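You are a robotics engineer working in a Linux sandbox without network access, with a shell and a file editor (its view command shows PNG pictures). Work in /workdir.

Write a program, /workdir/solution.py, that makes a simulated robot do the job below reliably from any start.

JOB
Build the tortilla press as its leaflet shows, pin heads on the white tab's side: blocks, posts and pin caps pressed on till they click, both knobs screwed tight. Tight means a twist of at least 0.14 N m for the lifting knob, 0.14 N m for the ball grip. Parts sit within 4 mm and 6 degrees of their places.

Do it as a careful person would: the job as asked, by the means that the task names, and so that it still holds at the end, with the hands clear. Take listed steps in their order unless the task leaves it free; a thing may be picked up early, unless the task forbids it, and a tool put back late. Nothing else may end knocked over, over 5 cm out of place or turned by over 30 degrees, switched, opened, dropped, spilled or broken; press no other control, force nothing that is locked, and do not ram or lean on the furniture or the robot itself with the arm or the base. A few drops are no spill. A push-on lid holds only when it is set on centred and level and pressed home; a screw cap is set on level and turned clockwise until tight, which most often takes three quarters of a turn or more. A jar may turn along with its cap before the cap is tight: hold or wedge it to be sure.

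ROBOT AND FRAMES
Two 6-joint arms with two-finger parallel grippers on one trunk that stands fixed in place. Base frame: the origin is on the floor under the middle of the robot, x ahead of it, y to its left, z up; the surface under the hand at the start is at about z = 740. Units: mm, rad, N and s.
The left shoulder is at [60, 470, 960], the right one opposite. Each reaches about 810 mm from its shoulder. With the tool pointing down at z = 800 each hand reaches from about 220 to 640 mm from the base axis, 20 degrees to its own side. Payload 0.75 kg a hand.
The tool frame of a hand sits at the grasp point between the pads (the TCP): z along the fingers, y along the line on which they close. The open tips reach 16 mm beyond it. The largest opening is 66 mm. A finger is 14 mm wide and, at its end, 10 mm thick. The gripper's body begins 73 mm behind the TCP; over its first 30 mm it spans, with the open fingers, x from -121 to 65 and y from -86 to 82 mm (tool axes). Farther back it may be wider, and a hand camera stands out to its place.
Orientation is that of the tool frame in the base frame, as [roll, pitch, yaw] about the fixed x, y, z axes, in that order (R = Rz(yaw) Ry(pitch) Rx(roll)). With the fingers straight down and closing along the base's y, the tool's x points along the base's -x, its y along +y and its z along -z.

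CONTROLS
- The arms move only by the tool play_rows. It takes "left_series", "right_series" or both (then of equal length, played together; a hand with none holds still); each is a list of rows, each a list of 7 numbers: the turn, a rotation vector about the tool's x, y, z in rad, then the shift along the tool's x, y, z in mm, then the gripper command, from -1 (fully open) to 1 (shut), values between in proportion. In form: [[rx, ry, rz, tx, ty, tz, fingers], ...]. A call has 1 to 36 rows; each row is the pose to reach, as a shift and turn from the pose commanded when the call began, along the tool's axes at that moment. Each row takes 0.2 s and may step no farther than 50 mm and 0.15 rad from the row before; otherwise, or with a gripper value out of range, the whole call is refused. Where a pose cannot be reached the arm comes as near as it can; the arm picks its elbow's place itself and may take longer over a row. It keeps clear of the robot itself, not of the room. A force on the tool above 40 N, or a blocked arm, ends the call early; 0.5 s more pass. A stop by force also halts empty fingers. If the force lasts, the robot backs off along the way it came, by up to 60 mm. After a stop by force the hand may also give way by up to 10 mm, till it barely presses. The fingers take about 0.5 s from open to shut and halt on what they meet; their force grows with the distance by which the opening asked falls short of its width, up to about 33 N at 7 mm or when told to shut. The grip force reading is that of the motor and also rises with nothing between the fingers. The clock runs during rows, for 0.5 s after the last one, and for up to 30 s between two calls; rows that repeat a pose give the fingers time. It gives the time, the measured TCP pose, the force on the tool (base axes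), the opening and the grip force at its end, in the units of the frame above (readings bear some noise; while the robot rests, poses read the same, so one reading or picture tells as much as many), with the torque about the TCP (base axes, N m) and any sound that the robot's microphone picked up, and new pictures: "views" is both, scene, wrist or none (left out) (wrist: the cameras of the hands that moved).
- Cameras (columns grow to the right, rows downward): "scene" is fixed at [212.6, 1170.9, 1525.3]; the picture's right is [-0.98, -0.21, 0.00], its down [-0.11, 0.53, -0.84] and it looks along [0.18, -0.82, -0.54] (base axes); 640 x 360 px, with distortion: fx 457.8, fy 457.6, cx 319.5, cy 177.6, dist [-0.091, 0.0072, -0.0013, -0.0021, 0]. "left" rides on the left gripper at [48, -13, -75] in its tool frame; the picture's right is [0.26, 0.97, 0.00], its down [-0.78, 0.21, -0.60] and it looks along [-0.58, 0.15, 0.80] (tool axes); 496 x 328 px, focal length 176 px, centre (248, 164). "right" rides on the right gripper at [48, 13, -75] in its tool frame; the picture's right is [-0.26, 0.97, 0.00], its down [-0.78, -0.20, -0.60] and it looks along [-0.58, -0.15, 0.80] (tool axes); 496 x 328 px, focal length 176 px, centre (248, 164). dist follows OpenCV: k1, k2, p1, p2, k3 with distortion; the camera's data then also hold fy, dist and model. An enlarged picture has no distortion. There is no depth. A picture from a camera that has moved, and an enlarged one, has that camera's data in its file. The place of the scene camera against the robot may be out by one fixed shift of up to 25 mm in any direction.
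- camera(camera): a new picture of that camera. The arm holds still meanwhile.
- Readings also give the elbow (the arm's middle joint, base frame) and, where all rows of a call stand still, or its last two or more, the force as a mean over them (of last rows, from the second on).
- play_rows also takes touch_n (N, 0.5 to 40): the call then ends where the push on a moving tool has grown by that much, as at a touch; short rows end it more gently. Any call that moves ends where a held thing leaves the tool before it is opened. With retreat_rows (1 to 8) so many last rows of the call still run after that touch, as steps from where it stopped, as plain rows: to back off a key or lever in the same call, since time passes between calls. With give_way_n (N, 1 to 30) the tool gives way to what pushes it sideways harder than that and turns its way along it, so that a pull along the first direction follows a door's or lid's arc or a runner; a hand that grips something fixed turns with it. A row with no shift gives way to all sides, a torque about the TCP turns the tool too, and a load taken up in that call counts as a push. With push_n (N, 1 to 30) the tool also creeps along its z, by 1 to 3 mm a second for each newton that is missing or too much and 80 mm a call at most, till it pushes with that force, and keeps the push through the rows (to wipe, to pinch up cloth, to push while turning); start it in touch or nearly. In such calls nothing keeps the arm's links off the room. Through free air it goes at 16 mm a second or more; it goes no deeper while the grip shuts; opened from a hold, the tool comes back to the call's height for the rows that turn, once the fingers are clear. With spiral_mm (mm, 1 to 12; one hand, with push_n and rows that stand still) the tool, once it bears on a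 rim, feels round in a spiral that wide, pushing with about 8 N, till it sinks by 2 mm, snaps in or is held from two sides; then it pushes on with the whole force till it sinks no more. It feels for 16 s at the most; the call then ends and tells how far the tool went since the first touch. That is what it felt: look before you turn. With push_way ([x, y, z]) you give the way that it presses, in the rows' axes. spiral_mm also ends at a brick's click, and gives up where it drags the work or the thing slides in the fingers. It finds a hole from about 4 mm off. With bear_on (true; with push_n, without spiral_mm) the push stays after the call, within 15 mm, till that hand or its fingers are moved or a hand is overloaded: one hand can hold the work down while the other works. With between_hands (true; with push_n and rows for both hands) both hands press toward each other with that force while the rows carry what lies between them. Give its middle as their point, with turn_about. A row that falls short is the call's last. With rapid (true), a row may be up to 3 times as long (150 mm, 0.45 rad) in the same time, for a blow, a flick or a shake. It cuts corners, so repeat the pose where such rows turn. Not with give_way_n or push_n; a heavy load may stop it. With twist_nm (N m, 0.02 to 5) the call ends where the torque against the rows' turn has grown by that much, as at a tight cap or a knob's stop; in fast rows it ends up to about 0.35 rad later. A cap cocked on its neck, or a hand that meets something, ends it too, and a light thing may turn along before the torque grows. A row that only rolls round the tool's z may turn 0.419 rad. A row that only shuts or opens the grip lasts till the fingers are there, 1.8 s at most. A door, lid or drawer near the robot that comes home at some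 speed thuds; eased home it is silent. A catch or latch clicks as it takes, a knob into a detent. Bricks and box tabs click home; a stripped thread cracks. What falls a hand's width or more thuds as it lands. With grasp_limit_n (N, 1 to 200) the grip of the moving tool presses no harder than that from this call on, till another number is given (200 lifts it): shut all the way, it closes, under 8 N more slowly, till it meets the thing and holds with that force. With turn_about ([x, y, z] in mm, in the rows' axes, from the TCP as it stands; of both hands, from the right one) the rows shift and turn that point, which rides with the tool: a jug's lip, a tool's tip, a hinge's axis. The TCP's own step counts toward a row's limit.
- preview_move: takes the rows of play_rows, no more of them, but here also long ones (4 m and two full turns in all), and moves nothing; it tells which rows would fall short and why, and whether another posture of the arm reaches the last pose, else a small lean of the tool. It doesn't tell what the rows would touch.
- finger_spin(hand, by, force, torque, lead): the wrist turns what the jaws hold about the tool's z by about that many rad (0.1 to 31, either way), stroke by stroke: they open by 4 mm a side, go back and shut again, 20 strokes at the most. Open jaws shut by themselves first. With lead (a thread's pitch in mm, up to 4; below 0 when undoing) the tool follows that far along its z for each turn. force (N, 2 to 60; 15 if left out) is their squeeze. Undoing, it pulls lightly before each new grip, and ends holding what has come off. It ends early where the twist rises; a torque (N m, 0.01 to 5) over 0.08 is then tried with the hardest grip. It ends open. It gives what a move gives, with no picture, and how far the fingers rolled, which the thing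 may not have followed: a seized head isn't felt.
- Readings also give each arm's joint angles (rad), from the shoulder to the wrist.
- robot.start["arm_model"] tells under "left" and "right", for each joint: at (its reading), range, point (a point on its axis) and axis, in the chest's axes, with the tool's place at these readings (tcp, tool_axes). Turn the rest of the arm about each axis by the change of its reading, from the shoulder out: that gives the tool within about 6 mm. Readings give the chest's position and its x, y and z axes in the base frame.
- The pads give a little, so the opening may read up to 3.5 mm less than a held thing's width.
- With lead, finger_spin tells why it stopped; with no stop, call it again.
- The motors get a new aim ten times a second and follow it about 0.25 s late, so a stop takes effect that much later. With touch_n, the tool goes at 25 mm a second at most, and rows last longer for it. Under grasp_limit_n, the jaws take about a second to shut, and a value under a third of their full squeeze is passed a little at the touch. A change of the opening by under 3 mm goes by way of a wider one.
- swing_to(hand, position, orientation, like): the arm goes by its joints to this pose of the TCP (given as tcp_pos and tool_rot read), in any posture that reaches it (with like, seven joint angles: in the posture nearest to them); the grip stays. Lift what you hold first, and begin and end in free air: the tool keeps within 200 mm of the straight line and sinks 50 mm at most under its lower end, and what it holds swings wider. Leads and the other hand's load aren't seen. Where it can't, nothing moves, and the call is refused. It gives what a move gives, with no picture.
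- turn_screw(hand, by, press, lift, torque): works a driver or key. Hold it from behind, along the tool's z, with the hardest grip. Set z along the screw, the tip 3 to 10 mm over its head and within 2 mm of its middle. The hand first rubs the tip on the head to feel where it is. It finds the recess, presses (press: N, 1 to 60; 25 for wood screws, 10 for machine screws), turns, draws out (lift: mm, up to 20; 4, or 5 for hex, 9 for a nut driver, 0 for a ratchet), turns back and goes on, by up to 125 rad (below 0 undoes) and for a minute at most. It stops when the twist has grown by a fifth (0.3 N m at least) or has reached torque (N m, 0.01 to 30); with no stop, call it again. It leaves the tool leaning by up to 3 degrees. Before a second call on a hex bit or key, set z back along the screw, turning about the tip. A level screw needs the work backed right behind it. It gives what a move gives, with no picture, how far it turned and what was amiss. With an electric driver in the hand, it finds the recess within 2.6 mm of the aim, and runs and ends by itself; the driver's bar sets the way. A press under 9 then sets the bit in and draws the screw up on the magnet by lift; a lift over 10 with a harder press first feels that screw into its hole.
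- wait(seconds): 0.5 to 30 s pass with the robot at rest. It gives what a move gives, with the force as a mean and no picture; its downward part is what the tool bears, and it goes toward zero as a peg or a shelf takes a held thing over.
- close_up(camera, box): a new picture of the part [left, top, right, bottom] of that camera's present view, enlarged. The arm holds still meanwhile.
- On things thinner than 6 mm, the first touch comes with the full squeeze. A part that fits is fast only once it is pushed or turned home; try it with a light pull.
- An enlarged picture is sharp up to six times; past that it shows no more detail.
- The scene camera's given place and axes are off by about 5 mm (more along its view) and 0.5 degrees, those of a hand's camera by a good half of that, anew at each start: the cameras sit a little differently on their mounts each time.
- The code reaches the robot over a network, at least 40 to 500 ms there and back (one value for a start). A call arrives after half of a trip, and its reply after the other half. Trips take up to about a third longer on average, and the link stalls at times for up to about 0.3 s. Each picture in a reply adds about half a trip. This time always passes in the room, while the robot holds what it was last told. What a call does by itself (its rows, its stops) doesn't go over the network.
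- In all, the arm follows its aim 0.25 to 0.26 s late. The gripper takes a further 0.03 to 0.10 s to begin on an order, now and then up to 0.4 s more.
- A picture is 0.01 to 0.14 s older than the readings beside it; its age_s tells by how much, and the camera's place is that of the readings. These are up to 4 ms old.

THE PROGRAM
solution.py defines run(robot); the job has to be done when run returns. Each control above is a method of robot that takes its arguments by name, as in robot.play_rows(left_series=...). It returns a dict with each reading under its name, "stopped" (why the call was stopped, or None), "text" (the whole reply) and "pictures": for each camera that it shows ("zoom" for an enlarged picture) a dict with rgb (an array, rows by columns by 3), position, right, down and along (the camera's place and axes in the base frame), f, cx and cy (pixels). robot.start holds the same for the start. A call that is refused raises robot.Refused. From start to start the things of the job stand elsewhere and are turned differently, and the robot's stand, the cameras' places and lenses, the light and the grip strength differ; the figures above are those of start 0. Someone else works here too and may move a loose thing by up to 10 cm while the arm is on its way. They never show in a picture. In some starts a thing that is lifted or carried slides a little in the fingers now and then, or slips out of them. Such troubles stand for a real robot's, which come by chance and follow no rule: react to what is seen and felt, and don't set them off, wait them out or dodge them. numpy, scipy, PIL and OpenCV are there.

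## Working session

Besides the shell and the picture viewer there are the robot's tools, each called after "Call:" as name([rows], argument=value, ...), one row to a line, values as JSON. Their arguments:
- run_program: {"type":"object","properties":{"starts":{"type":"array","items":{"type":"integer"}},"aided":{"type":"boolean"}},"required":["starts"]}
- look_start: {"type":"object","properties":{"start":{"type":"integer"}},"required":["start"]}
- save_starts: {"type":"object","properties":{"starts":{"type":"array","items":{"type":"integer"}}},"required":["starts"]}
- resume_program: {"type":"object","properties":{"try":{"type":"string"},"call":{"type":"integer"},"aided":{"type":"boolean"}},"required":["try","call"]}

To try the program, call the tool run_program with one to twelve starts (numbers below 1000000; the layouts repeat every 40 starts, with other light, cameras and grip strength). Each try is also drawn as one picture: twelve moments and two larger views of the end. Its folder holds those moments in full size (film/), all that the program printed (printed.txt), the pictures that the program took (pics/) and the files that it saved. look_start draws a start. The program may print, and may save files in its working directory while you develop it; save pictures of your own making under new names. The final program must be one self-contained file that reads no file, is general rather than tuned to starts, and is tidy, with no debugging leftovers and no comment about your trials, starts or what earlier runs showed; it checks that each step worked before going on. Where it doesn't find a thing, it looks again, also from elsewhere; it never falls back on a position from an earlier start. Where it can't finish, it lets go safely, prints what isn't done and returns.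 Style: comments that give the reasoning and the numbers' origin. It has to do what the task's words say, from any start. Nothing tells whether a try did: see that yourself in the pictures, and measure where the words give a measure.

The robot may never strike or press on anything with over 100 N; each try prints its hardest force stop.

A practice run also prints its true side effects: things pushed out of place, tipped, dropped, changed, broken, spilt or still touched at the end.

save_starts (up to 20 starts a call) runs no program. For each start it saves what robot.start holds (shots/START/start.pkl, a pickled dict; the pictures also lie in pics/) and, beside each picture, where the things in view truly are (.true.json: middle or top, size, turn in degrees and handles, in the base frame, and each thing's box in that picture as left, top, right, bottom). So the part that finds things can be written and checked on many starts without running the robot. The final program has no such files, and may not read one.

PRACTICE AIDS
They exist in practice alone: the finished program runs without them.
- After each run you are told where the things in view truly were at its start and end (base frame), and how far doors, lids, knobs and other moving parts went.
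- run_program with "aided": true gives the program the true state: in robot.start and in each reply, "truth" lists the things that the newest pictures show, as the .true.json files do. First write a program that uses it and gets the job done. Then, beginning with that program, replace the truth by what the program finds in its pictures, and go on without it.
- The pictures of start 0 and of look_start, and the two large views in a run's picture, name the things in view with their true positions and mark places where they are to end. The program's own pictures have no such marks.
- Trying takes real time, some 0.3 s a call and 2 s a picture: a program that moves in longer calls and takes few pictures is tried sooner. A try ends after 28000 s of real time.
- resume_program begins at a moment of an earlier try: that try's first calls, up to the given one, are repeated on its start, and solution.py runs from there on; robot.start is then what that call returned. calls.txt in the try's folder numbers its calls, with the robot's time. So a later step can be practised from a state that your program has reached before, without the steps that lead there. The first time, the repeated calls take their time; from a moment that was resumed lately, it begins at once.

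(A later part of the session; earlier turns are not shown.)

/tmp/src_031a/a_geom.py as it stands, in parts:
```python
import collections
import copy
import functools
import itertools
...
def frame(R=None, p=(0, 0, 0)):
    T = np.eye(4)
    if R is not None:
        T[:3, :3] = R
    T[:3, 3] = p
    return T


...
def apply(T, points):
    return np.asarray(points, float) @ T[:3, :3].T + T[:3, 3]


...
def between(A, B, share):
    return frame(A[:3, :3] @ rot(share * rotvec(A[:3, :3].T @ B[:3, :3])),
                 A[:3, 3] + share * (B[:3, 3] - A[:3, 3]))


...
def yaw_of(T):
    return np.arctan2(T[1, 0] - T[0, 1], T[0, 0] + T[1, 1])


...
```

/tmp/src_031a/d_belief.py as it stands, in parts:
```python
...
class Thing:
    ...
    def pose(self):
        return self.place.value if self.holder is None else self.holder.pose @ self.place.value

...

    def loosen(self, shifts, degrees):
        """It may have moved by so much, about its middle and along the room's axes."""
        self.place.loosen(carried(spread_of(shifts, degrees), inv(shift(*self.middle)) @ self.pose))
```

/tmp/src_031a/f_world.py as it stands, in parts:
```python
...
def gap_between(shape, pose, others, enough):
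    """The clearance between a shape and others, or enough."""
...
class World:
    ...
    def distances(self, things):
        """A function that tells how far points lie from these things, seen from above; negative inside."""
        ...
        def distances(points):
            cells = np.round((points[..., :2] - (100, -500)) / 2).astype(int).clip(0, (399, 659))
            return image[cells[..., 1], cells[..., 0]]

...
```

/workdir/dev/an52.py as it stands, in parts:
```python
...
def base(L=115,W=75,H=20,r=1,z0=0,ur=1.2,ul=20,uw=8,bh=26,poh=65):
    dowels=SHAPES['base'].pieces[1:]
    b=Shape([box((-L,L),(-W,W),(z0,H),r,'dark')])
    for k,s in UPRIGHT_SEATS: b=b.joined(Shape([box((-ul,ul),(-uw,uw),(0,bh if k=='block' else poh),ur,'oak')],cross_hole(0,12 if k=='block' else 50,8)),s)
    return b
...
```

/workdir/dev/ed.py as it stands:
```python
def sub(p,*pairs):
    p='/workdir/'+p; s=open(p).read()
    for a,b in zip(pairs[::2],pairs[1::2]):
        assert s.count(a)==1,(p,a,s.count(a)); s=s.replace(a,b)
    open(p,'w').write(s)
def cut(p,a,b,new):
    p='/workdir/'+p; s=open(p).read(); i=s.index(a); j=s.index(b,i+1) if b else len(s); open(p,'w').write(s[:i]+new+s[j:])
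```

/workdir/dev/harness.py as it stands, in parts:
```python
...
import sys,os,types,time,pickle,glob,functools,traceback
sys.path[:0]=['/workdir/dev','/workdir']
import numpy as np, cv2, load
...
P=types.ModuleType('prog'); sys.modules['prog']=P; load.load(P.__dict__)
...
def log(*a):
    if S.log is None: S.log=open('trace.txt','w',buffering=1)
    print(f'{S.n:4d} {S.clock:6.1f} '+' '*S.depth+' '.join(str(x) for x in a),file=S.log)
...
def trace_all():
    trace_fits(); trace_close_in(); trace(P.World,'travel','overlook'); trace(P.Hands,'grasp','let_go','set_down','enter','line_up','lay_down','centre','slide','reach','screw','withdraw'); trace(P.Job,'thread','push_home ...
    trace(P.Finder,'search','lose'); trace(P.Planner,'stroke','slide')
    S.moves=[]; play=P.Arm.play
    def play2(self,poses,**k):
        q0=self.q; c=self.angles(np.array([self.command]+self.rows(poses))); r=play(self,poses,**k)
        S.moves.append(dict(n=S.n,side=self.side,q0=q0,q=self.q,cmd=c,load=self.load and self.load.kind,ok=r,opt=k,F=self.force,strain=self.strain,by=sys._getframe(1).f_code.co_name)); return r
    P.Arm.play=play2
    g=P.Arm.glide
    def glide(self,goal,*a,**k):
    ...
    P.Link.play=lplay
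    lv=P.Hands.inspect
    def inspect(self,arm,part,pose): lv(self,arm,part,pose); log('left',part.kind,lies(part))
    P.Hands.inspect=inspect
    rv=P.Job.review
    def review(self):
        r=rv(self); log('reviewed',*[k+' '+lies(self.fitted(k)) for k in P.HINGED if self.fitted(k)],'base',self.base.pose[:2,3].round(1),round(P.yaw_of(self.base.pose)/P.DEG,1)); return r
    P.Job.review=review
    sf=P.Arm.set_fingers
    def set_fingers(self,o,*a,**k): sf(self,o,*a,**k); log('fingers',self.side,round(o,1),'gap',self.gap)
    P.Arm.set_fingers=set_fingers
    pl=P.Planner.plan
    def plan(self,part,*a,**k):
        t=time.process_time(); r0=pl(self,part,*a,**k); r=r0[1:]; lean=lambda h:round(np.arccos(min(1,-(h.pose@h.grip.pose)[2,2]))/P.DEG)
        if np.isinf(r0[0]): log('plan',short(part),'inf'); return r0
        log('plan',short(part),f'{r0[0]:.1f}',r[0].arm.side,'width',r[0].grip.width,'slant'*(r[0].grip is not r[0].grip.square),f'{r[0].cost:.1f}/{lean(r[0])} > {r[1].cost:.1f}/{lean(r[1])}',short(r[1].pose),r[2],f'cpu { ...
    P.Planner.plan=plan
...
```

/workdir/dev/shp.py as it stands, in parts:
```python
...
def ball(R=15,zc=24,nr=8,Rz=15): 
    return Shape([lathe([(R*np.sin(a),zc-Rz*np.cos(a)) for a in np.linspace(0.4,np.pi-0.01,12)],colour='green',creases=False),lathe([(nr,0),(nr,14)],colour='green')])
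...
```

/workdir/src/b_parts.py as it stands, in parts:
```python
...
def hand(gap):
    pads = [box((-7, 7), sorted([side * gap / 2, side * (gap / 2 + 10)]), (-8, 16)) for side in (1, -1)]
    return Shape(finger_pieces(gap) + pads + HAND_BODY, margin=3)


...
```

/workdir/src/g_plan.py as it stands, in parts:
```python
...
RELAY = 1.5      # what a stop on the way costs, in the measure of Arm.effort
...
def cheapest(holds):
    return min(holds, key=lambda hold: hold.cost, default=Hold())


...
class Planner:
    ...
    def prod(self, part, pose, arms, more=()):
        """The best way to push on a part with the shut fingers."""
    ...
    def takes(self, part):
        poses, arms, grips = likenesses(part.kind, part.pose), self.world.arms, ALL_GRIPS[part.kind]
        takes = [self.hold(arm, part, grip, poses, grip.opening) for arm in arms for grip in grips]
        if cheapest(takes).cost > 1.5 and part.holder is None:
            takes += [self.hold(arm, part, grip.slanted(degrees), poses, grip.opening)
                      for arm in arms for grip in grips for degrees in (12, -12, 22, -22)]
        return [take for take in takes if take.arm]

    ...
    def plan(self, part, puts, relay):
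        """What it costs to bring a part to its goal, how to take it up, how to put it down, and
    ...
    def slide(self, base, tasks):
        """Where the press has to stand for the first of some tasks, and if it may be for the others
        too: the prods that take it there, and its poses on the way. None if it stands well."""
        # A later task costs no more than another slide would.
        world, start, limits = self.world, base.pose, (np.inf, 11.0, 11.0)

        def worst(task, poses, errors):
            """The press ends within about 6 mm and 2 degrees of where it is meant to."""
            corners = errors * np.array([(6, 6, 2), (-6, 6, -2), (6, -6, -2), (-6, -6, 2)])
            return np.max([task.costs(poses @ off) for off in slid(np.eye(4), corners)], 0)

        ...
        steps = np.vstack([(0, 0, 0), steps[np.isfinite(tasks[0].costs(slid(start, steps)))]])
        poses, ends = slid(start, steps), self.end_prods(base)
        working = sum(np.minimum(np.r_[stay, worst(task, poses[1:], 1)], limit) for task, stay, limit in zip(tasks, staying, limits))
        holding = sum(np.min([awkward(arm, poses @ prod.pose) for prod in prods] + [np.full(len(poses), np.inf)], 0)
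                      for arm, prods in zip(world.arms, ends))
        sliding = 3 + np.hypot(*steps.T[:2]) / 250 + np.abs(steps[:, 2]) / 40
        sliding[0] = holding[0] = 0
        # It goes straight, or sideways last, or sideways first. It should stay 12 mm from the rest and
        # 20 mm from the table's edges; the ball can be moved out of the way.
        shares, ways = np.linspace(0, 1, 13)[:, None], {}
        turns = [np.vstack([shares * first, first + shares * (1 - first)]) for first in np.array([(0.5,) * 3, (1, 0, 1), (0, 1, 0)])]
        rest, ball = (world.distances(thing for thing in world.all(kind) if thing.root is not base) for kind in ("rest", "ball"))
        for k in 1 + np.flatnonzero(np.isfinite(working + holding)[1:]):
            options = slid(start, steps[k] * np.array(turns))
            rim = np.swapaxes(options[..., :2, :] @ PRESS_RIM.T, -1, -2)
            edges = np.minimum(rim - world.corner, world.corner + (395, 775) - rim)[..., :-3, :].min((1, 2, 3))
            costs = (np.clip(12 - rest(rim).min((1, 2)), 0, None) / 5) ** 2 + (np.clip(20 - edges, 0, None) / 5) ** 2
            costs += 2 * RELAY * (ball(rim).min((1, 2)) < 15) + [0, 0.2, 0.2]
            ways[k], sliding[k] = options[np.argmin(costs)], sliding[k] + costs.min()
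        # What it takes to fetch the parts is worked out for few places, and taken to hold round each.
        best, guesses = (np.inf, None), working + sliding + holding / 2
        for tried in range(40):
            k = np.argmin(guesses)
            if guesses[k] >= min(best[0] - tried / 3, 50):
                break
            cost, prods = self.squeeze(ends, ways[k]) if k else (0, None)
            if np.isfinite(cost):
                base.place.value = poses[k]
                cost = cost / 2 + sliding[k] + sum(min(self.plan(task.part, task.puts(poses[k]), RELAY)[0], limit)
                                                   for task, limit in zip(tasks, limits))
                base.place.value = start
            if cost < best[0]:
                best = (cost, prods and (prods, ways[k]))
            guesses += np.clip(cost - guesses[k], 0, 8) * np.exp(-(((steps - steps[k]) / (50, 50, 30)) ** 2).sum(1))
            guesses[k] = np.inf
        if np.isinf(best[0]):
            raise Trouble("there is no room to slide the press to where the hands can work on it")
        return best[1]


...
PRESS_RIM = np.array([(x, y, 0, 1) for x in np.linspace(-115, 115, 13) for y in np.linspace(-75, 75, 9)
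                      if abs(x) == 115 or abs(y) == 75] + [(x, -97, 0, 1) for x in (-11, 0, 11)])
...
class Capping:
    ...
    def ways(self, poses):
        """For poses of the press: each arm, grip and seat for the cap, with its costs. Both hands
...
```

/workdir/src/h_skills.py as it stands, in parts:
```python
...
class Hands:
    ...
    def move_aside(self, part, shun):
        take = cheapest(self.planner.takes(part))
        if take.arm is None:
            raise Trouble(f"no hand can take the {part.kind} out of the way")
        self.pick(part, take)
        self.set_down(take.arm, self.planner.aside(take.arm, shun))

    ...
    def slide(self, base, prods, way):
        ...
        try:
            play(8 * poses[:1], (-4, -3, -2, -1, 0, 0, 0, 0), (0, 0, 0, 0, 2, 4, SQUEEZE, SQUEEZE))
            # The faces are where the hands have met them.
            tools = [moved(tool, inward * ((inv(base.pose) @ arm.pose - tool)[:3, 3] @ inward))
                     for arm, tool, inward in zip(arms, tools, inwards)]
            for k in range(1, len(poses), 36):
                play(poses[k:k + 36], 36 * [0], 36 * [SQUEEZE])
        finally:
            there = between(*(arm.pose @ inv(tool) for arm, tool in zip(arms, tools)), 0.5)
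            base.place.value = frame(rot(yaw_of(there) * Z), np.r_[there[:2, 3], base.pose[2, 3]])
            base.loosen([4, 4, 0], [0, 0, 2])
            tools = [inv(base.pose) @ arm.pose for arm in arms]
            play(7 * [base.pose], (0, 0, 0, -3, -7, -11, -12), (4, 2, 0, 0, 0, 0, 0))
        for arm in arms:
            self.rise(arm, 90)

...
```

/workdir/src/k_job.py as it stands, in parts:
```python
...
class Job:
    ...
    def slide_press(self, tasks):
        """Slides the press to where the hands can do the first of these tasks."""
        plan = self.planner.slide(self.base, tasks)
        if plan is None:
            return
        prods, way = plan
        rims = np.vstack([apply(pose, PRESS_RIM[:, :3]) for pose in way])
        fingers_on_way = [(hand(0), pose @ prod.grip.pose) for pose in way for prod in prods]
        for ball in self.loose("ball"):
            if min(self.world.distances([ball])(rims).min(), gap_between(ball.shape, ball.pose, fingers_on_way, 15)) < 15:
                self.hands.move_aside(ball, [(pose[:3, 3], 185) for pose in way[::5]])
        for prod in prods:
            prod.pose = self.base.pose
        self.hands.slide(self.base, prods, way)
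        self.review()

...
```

```bash
cd /workdir; cat > /tmp/e4.py <<'EOF'
import sys; sys.path.insert(0,'/workdir/dev')
from ed import *
sub('src/g_plan.py','''            """The press ends within about 6 mm and 2 degrees of where it is meant to."""
            corners = errors * np.array([(6, 6, 2), (-6, 6, -2), (6, -6, -2), (-6, -6, 2)])''','''            """The press ends within about 9 mm and 3 degrees of where it is meant to."""
            corners = errors * np.array([(9, 9, 3), (-9, 9, -3), (9, -9, -3), (-9, -9, 3)])''',
'''too: the prods that take it there, and its poses on the way. None if it stands well."""''','''too: the prods that take it there, its poses on the way, and the parts that it would hem in.
        None if it stands well."""''',
'''        best, guesses = (np.inf, None), working + sliding + holding / 2
''','''        best, guesses = (np.inf, None), working + sliding + holding / 2
        clearing = [cheapest(self.takes(task.part)).cost + 4 * RELAY for task in tasks]
''','''            if np.isfinite(cost):
                base.place.value = poses[k]
                cost = cost / 2 + sliding[k] + sum(min(self.plan(task.part, task.puts(poses[k]), RELAY)[0], limit)
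                                                   for task, limit in zip(tasks, limits))
                base.place.value = start
            if cost < best[0]:
                best = (cost, prods and (prods, ways[k]))
''','''            cost, hemmed_in, base.place.value = cost / 2 + sliding[k], [], poses[k]
            for task, limit, clear in zip(tasks, limits, clearing) if np.isfinite(cost) else ():
                puts = task.puts(poses[k])
                left, cleared = self.plan(task.part, puts, RELAY)[0], clear + 2 * cheapest(puts).cost if k else np.inf
                cost += min(left, cleared, limit)
                hemmed_in += [task.part] * (cleared < left)
            base.place.value = start
            if cost < best[0]:
                best = (cost, prods and (prods, ways[k], hemmed_in))
''')
cut('src/k_job.py','        prods, way = plan','        for prod in prods:','''        prods, way, hemmed_in = plan
        rims = np.vstack([apply(pose, PRESS_RIM[:, :3]) for pose in way])
        fingers_on_way = [(hand(0), pose @ prod.grip.pose) for pose in way for prod in prods]
        for part in self.loose("ball") + self.loose("cap"):
            room = min(self.world.distances([part])(rims).min(), gap_between(part.shape, part.pose, fingers_on_way, 15))
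            if part in hemmed_in or room < 15 and not part.holder:
                self.hands.move_aside(part, [(pose[:3, 3], 185) for pose in way[::4]])
''')
sub('src/g_plan.py','''        rest, ball = (world.distances(thing for thing in world.all(kind) if thing.root is not base) for kind in ("rest", "ball"))''',
'''        rest = world.distances(world.all("rest"))
        loose = world.distances(thing for thing in world.all("ball") + world.all("cap") if not thing.holder)''',
'''2 * RELAY * (ball(rim).min((1, 2)) < 15)''','''2 * RELAY * (loose(rim).min((1, 2)) < 15)''','edges; the ball can be moved out of the way.','edges; loose parts can be moved out of the way.')
sub('dev/harness.py','''    sf=P.Arm.set_fingers''','''    hs=P.Hands.slide
    def slide(self,base,prods,way):
        log('SLIDE to',way[-1][:2,3].round(1),round(P.yaw_of(way[-1])/P.DEG,1),'via',way[12][:2,3].round(1),[(p.arm.side,p.grip.pose[:3,3].round(),p.grip.pose[:3,2].round(2),round(p.cost,1)) for p in prods]); hs(self,base,prods,way)
    P.Hands.slide=slide
    sf=P.Arm.set_fingers''',"'centre','slide','reach'","'centre','move_aside','reach'")
EOF
python3 /tmp/e4.py; (python3 dev/mock.py 6 10  > /tmp/m1.txt 2>&1 & python3 dev/mock.py 15 18 > /tmp/m2.txt 2>&1; wait; cat /tmp/m1.txt /tmp/m2.txt | grep -v -e corner -e built); for n in 6 10 15 18; do echo == $n; grep -A400 'step cap' /tmp/mock/$n.txt | grep -E '^ *[0-9]+ +[0-9.]+ plan |SLIDE|move_aside|####|reviewed' | sed -E 's/plate hole.*base/base/; s/array//g; s/np.float64//g'  | cut -c1-230 | head -42; done
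```

```text
press cap 1 on: can't multiply sequence by non-int of type 'numpy.bool'
6 365 813 cpu 39
press cap 1 on: can't multiply sequence by non-int of type 'numpy.bool'
10 379 867 cpu 34
press cap 1 on: can't multiply sequence by non-int of type 'numpy.bool'
15 324 715 cpu 37
press cap 1 on: can't multiply sequence by non-int of type 'numpy.bool'
press cap 1 on: can't multiply sequence by non-int of type 'numpy.bool'
press cap 1 on: can't multiply sequence by non-int of type 'numpy.bool'
press cap 1 on: can't multiply sequence by non-int of type 'numpy.bool'
press cap 1 on: can't multiply sequence by non-int of type 'numpy.bool'
press cap 1 on: can't multiply sequence by non-int of type 'numpy.bool'
press cap 1 on: can't multiply sequence by non-int of type 'numpy.bool'
press cap 1 on: can't multiply sequence by non-int of type 'numpy.bool'
Not done: press cap 1 on; press cap 2 on; screw the ball grip tight; set plate and lever straight
18 209 428 cpu 107
== 6
 244  528.2 #### step cap
 244  528.2 #### TROUBLE TypeError("can't multiply sequence by non-int of type 'numpy.bool'") slide:384 < slide_press:349 < cap:372
 246  534.6  reviewed base [358. -13.] -90.0
 246  534.6 #### step cap
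 246  534.6 plan cap21 7.2 right width 16.0  2.5/20 > 1.4/20 [495.   -7.5 748. ]z[0. 1. 0.] False cpu 0.7
 257  556.6 plan cap21 1.8 left width 16  0.5/24 > 0.7/28 [397.  79. 774.]z[1. 0. 0.] True cpu 0.3
 278  604.4 #### step cap
 278  604.4 plan cap22 1.2 right width 16  0.6/12 > 0.3/12 [ 386. -105.  812.]z[1. 0. 0.] True cpu 0.3
 299  651.0 #### step knob ball lever
 299  651.0 plan ball17 4.0 right width 30  0.2/24 > 0.3/24 [520.   0. 740.]z[0. 0. 1.] False cpu 1.6
 311  683.6 plan ball17 3.5 left width 30  0.3/24 > 0.2/24 [395. 175. 740.]z[0. 0. 1.] False cpu 1.1
 323  711.0 plan ball17 0.0 left width 30  0.0/0 > 0.0/0 [358.   94.8 822. ]z[0. 0. 1.] True cpu 0.2
 361  806.0 reviewed base [358. -13.] -90.0
 361  806.0 #### step finish
 362  807.2 reviewed base [358. -13.] -90.0
 363  808.4 reviewed base [358. -13.] -90.0
 364  809.6 reviewed base [358. -13.] -90.0
== 10
 257  570.0 #### step cap
 257  570.0 #### TROUBLE TypeError("can't multiply sequence by non-int of type 'numpy.bool'") slide:384 < slide_press:349 < cap:372
 258  571.2  reviewed base [441. 108.] -32.0
 258  571.2 #### step cap
 258  571.2 plan cap21 5.3 right width 16.0  1.0/20 > 0.6/20 [369.1 -20.4 748. ]z[-0.81  0.59  0.  ] False cpu 0.5
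 270  603.0 plan cap21 1.6 left width 16  0.0/12 > 0.8/19 [533.9  83.  812. ]z[0.53 0.85 0.  ] True cpu 0.3
 292  659.4 #### step cap
 292  659.4 plan cap22 3.0 right width 16  0.5/12 > 0.1/12 [345.1 -13.7 748. ]z[-0.95 -0.31  0.  ] False cpu 0.5
 304  689.2 plan cap22 0.4 left width 16  0.0/12 > 0.2/12 [383.6 189.8 774. ]z[0.53 0.85 0.  ] True cpu 0.3
 325  744.6 #### step knob ball lever
 325  744.6 plan ball17 1.8 right width 30  0.0/0 > 0.1/0 [363. -16. 740.]z[0. 0. 1.] False cpu 0.4
 337  768.8 plan ball17 0.2 left width 30  0.2/0 > 0.0/0 [349.6 165.1 822. ]z[0. 0. 1.] True cpu 0.3
 375  860.2 reviewed base [441. 108.] -32.0
 375  860.2 #### step finish
 376  861.4 reviewed base [441. 108.] -32.0
 377  862.6 reviewed base [441. 108.] -32.0
 378  863.8 reviewed base [441. 108.] -32.0
== 15
 203  429.2 #### step cap
 203  429.2 #### TROUBLE TypeError("can't multiply sequence by non-int of type 'numpy.bool'") slide:384 < slide_press:349 < cap:372
 205  435.2  reviewed base [322. -33.] -85.0
 205  435.2 #### step cap
 205  435.2 plan cap21 5.2 right width 16  1.3/24 > 1.8/24 [450.   53.5 748. ]z[0. 1. 0.] False cpu 0.7
 216  457.2 plan cap21 0.6 left width 16  0.2/24 > 0.2/24 [352.8  62.  774. ]z[1.   0.09 0.  ] True cpu 0.3
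 237  506.8 #### step cap
 237  506.8 plan cap22 3.2 right width 16  0.4/0 > 0.0/0 [ 527.3 -156.9  748. ]z[-0.31 -0.95  0.  ] False cpu 0.7
 249  536.8 plan cap22 0.8 right width 16  0.2/24 > 0.3/24 [ 357.9 -122.2  812. ]z[1.   0.09 0.  ] True cpu 0.2
 269  580.8 #### step knob ball lever
 269  580.8 plan ball17 2.2 right width 30  0.3/34 > 0.4/34 [450.  61. 740.]z[0. 0. 1.] False cpu 1.5
 281  609.2 plan ball17 0.0 left width 30  0.0/0 > 0.0/0 [312.6  74.4 822. ]z[0. 0. 1.] True cpu 0.3
 320  708.0 reviewed base [322. -33.] -85.0
 320  708.0 #### step finish
 321  709.2 reviewed base [322. -33.] -85.0
 322  710.4 reviewed base [322. -33.] -85.0
 323  711.6 reviewed base [322. -33.] -85.0
== 18
 201  415.2 #### step cap
 201  415.2 #### TROUBLE TypeError("can't multiply sequence by non-int of type 'numpy.bool'") slide:384 < slide_press:349 < cap:372
 202  417.6  reviewed base [401.  36.] -90.0
 202  417.6 #### step cap
 202  417.6 #### TROUBLE TypeError("can't multiply sequence by non-int of type 'numpy.bool'") slide:384 < slide_press:349 < cap:372
 203  418.8  reviewed base [401.  36.] -90.0
 203  418.8 #### step cap
 203  418.8 #### TROUBLE TypeError("can't multiply sequence by non-int of type 'numpy.bool'") slide:384 < slide_press:349 < cap:372
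 204  420.0  reviewed base [401.  36.] -90.0
 204  420.0 #### step cap
 204  420.0 #### TROUBLE TypeError("can't multiply sequence by non-int of type 'numpy.bool'") slide:384 < slide_press:349 < cap:372
 205  421.2  reviewed base [401.  36.] -90.0
 205  421.2 #### step cap
 205  421.2 #### TROUBLE TypeError("can't multiply sequence by non-int of type 'numpy.bool'") slide:384 < slide_press:349 < cap:372
 206  422.4  reviewed base [401.  36.] -90.0
 206  422.4 #### step cap
 206  422.4 #### TROUBLE TypeError("can't multiply sequence by non-int of type 'numpy.bool'") slide:384 < slide_press:349 < cap:372
 207  423.6  reviewed base [401.  36.] -90.0
 207  423.6 #### step cap
 207  423.6 #### TROUBLE TypeError("can't multiply sequence by non-int of type 'numpy.bool'") slide:384 < slide_press:349 < cap:372
 208  424.8  reviewed base [401.  36.] -90.0
 208  424.8 #### step cap
 208  424.8 #### TROUBLE TypeError("can't multiply sequence by non-int of type 'numpy.bool'") slide:384 < slide_press:349 < cap:372
```

```bash
cd /workdir; cat > /tmp/e5.py <<'EOF'
import sys; sys.path.insert(0,'/workdir/dev')
from ed import *
cut('src/g_plan.py','''            cost, hemmed_in, base.place.value = ''','''            if cost < best[0]:
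                best = (cost, prods and''','''            cost, hemmed_in = cost / 2 + sliding[k], []
            for task, limit, clear in zip(tasks, limits, clearing) if np.isfinite(cost) else ():
                with base.supposed_at(poses[k]):
                    puts = task.puts(poses[k])
                    left = self.plan(task.part, puts, RELAY)[0]
                cleared = clear + 2 * cheapest(puts).cost if k else np.inf
                cost += min(left, cleared, limit)
                if cleared < left:
                    hemmed_in.append(task.part)
''')
sub('src/d_belief.py','''    def loosen(self, shifts, degrees):
        """It may have moved''','''    @contextlib.contextmanager
    def supposed_at(self, place):
        believed, self.place.value = self.place.value, place
        try:
            yield
        finally:
            self.place.value = believed

    def loosen(self, shifts, degrees):
        """It may have moved''')
sub('src/a_geom.py','import copy\n','import contextlib\nimport copy\n')
EOF
python3 /tmp/e5.py; (python3 dev/mock.py 6 10  > /tmp/m1.txt 2>&1 & python3 dev/mock.py 15 18 > /tmp/m2.txt 2>&1; wait; cat /tmp/m1.txt /tmp/m2.txt | grep -v -e corner -e built); for n in 6 10 15 18; do echo == $n; grep -A400 'step cap' /tmp/mock/$n.txt | grep -E '^ *[0-9]+ +[0-9.]+ plan |SLIDE|move_aside|TROUB|reviewed' | sed -E 's/plate hole.*base/base/; s/array//g; s/np.float64//g'  | cut -c1-230 | uniq -f 2 | head -22; done
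```

```text
6 393 892 cpu 53
10 419 958 cpu 58
15 336 750 cpu 41
18 358 795 cpu 54
== 6
 244  528.2  SLIDE to [428. 187.] -30.0 via [403. 147.] [('left', ([-127.,  -58.,   22.]), ([ 0.,  0., -1.]), (0.0)), ('right', ([128., -52.,  23.]), ([ 0.  ,  0.67, -0.74]), (1.3))]
 258  570.6  reviewed base [411.  194.8] -27.8
 258  570.6 plan cap21 3.6 right width 16  0.8/34 > 0.3/34 [362.9  22.7 748. ]z[0.95 0.31 0.  ] False cpu 0.6
 270  597.0 plan cap21 0.8 left width 16  0.0/12 > 0.4/12 [505.4 176.6 812. ]z[0.47 0.88 0.  ] True cpu 0.3
 291  645.4  SLIDE to [411.  134.8] -27.8 via [411.  164.8] [('left', ([-127.,  -58.,   22.]), ([ 0.,  0., -1.]), (0.0)), ('right', ([126., -65.,  23.]), ([ 0.  ,  0.67, -0.74]), (1.0))]
 305  684.8  reviewed base [397.  141.3] -25.5
 305  684.8 plan cap22 2.3 right width 16  0.4/0 > 0.0/0 [377.1 -27.3 748. ]z[-0.95  0.31  0.  ] False cpu 0.5
 317  711.8 plan cap22 0.4 left width 16  0.0/12 > 0.2/12 [330.8 216.2 774. ]z[0.43 0.9  0.  ] True cpu 0.3
 339  769.0 plan ball17 1.5 right width 30  0.0/0 > 0.0/0 [370.   0. 740.]z[0. 0. 1.] False cpu 0.3
 351  793.4 plan ball17 0.0 left width 30  0.0/0 > 0.0/0 [299.7 187.8 822. ]z[0. 0. 1.] True cpu 0.4
 389  886.0 reviewed base [397.  141.3] -25.5
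== 10
 257  570.0  move_aside  ball17 (([451. 108. 742.] 185) ([447.67 121.33 742.  ] 185) ([444.33 134.67 742.  ] 185) ([441. 148. 742.] 185))
 269  594.8  SLIDE to [431. 188.] -32.0 via [441. 148.] [('left', ([-127.,  -58.,   22.]), ([ 0.,  0., -1.]), (0.0)), ('right', ([128., -52.,  23.]), ([ 0.  ,  0.67, -0.74]), (1.2))]
 284  640.2  reviewed base [414.1 195.8] -29.9
 284  640.2 plan cap21 3.6 right width 16  0.8/34 > 0.3/34 [380.9  31.7 748. ]z[0.95 0.31 0.  ] False cpu 0.5
 296  667.0 plan cap21 0.8 left width 16  0.1/12 > 0.4/12 [507.8 174.2 812. ]z[0.5  0.87 0.  ] True cpu 0.4
 317  715.8  SLIDE to [464.1 175.8] -29.9 via [439.1 185.8] [('left', ([-127.,  -58.,   22.]), ([ 0.,  0., -1.]), (0.0)), ('right', ([126., -65.,  23.]), ([ 0.  ,  0.67, -0.74]), (1.2))]
 331  755.2  reviewed base [447.3 184.9] -27.8
 331  755.2 plan cap22 2.9 right width 16  0.5/12 > 0.0/12 [388.  -23.5 748. ]z[0. 1. 0.] False cpu 0.5
 344  788.4 plan cap22 0.9 left width 16  0.0/12 > 0.4/12 [384.1 262.2 774. ]z[0.47 0.88 0.  ] True cpu 0.3
 365  836.0 plan ball17 1.6 right width 30  0.0/12 > 0.0/12 [388.  34. 740.]z[0. 0. 1.] False cpu 0.3
 377  860.0 plan ball17 0.0 left width 30  0.0/0 > 0.0/0 [351.9 235.1 822. ]z[0. 0. 1.] True cpu 0.3
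 415  952.2 reviewed base [447.3 184.9] -27.8
== 15
 203  429.2  SLIDE to [322. -33.] -85.0 via [322. 147.] [('left', ([-127.,   58.,   22.]), ([ 0.,  0., -1.]), (0.0)), ('right', ([129.,  58.,  23.]), ([-0.47,  0.  , -0.88]), (0.2))]
 217  475.6  reviewed base [312.6 -34.9] -84.8
 217  475.6 plan cap21 4.3 right width 16  1.3/24 > 0.2/24 [ 520.6 -157.9  748. ]z[ 0.59 -0.81  0.  ] False cpu 0.7
 228  496.4 plan cap21 0.8 right width 16  0.2/24 > 0.3/24 [ 348.8 -124.   812. ]z[1.   0.09 0.  ] True cpu 0.2
 248  539.4 plan cap22 3.5 right width 16  0.7/24 > 0.5/24 [445.6  54.9 748. ]z[0.59 0.81 0.  ] False cpu 0.7
 260  567.0 plan cap22 0.5 left width 16  0.2/24 > 0.2/24 [343.1  60.2 774. ]z[1.   0.09 0.  ] True cpu 0.3
 281  615.4 plan ball17 2.2 right width 30  0.3/34 > 0.3/34 [450.  61. 740.]z[0. 0. 1.] False cpu 0.8
 293  644.6 plan ball17 0.0 left width 30  0.0/0 > 0.0/0 [302.9  72.4 822. ]z[0. 0. 1.] True cpu 0.2
 332  743.0 reviewed base [312.6 -34.9] -84.8
== 18
 201  415.2 plan cap21 5.6 left width 16  2.3/42 > 0.7/42 [465.  529.5 748. ]z[0. 1. 0.] False cpu 0.6
 212  438.2 plan cap21 1.2 left width 16  0.0/12 > 0.6/12 [449. 184. 812.]z[1. 0. 0.] True cpu 0.2
 232  482.8  move_aside  cap22 (([421. 276. 742.] 185) ([422.67 236.   742.  ] 185) ([424.33 196.   742.  ] 185) ([426. 156. 742.] 185))
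 245  517.8  SLIDE to [431.  36.] -90.0 via [426. 156.] [('left', ([-127.,  -58.,   22.]), ([ 0.,  0., -1.]), (0.0)), ('right', ([129., -58.,  23.]), ([-0.67,  0.  , -0.74]), (0.8))]
 260  565.6  reviewed base [421.5  34.2] -89.8
 260  565.6 plan cap22 10.4 right width 16.0  2.1/50 > 3.5/50 [333.9 182.6 748. ]z[0.81 0.59 0.  ] False cpu 2.7
 272  593.8 plan cap22 4.4 left width 16  0.0/12 > 0.0/12 [440.  329.5 748. ]z[0. 1. 0.] False cpu 1.4
 284  623.2 plan cap22 1.4 left width 16  0.0/12 > 0.7/19 [460.2 126.4 774. ]z[1. 0. 0.] True cpu 0.1
 304  669.4 plan ball17 6.6 right width 30  0.7/42 > 2.9/42 [340. 212. 740.]z[0. 0. 1.] False cpu 1.5
 316  696.6 plan ball17 0.0 left width 30  0.0/0 > 0.0/0 [421.1 142.  822. ]z[0. 0. 1.] True cpu 0.2
 354  788.4 reviewed base [421.5  34.2] -89.8
```

```bash
cd /workdir; cat > /tmp/e6.py <<'EOF'
import sys; sys.path.insert(0,'/workdir/dev')
from ed import *
sub('src/h_skills.py','''            there = between(*(arm.pose @ inv(tool) for arm, tool in zip(arms, tools)), 0.5)
            base.place.value = frame(rot(yaw_of(there) * Z), np.r_[there[:2, 3], base.pose[2, 3]])
''','''            own, there = (np.array([pose[:3, 3] for pose in pair]) for pair in (tools, [arm.pose for arm in arms]))
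            R = rot((np.arctan2(*(own[1] - own[0])[:2]) - np.arctan2(*(there[1] - there[0])[:2])) * Z)
            base.place.value = frame(R, np.r_[(there.mean(0) - R @ own.mean(0))[:2], base.pose[2, 3]])
''')
EOF
python3 /tmp/e6.py; (python3 dev/mock.py 6  > /tmp/m1.txt 2>&1 & python3 dev/mock.py 15 > /tmp/m2.txt 2>&1; wait; cat /tmp/m1.txt /tmp/m2.txt | grep -v -e corner -e built); for n in 6 15; do echo == $n; grep -A400 'step cap' /tmp/mock/$n.txt | grep -E 'SLIDE|move_aside|TROUB|reviewed' | sed -E 's/plate hole.*base/base/; s/array//g; s/np.float64//g'  | cut -c1-100 | uniq -f 2 | head -22; done; rm -rf /tmp/src_031; cp -r src /tmp/src_031; df -h /workdir | tail -1; du -sh runs
```

```text
6 394 897 cpu 49
15 336 751 cpu 39
== 6
 244  528.2  SLIDE to [428. 187.] -30.0 via [403. 147.] [('left', ([-127.,  -58.,   22.]), ([ 0.,  0
 258  570.6  reviewed base [412.7 197.9] -28.3
 292  650.2  SLIDE to [412.7 137.9] -28.3 via [412.7 167.9] [('left', ([-127.,  -58.,   22.]), ([ 0.
 306  689.8  reviewed base [401.8 145.3] -28.6
 390  890.4 reviewed base [401.8 145.3] -28.6
== 15
 203  429.2  SLIDE to [322. -33.] -85.0 via [322. 147.] [('left', ([-127.,   58.,   22.]), ([ 0.,  0
 217  475.6  reviewed base [315.  -34.2] -85.1
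 332  743.8 reviewed base [315.  -34.2] -85.1
/dev/vda        252G  3.4G   78G   5% /
1.9G	runs
```

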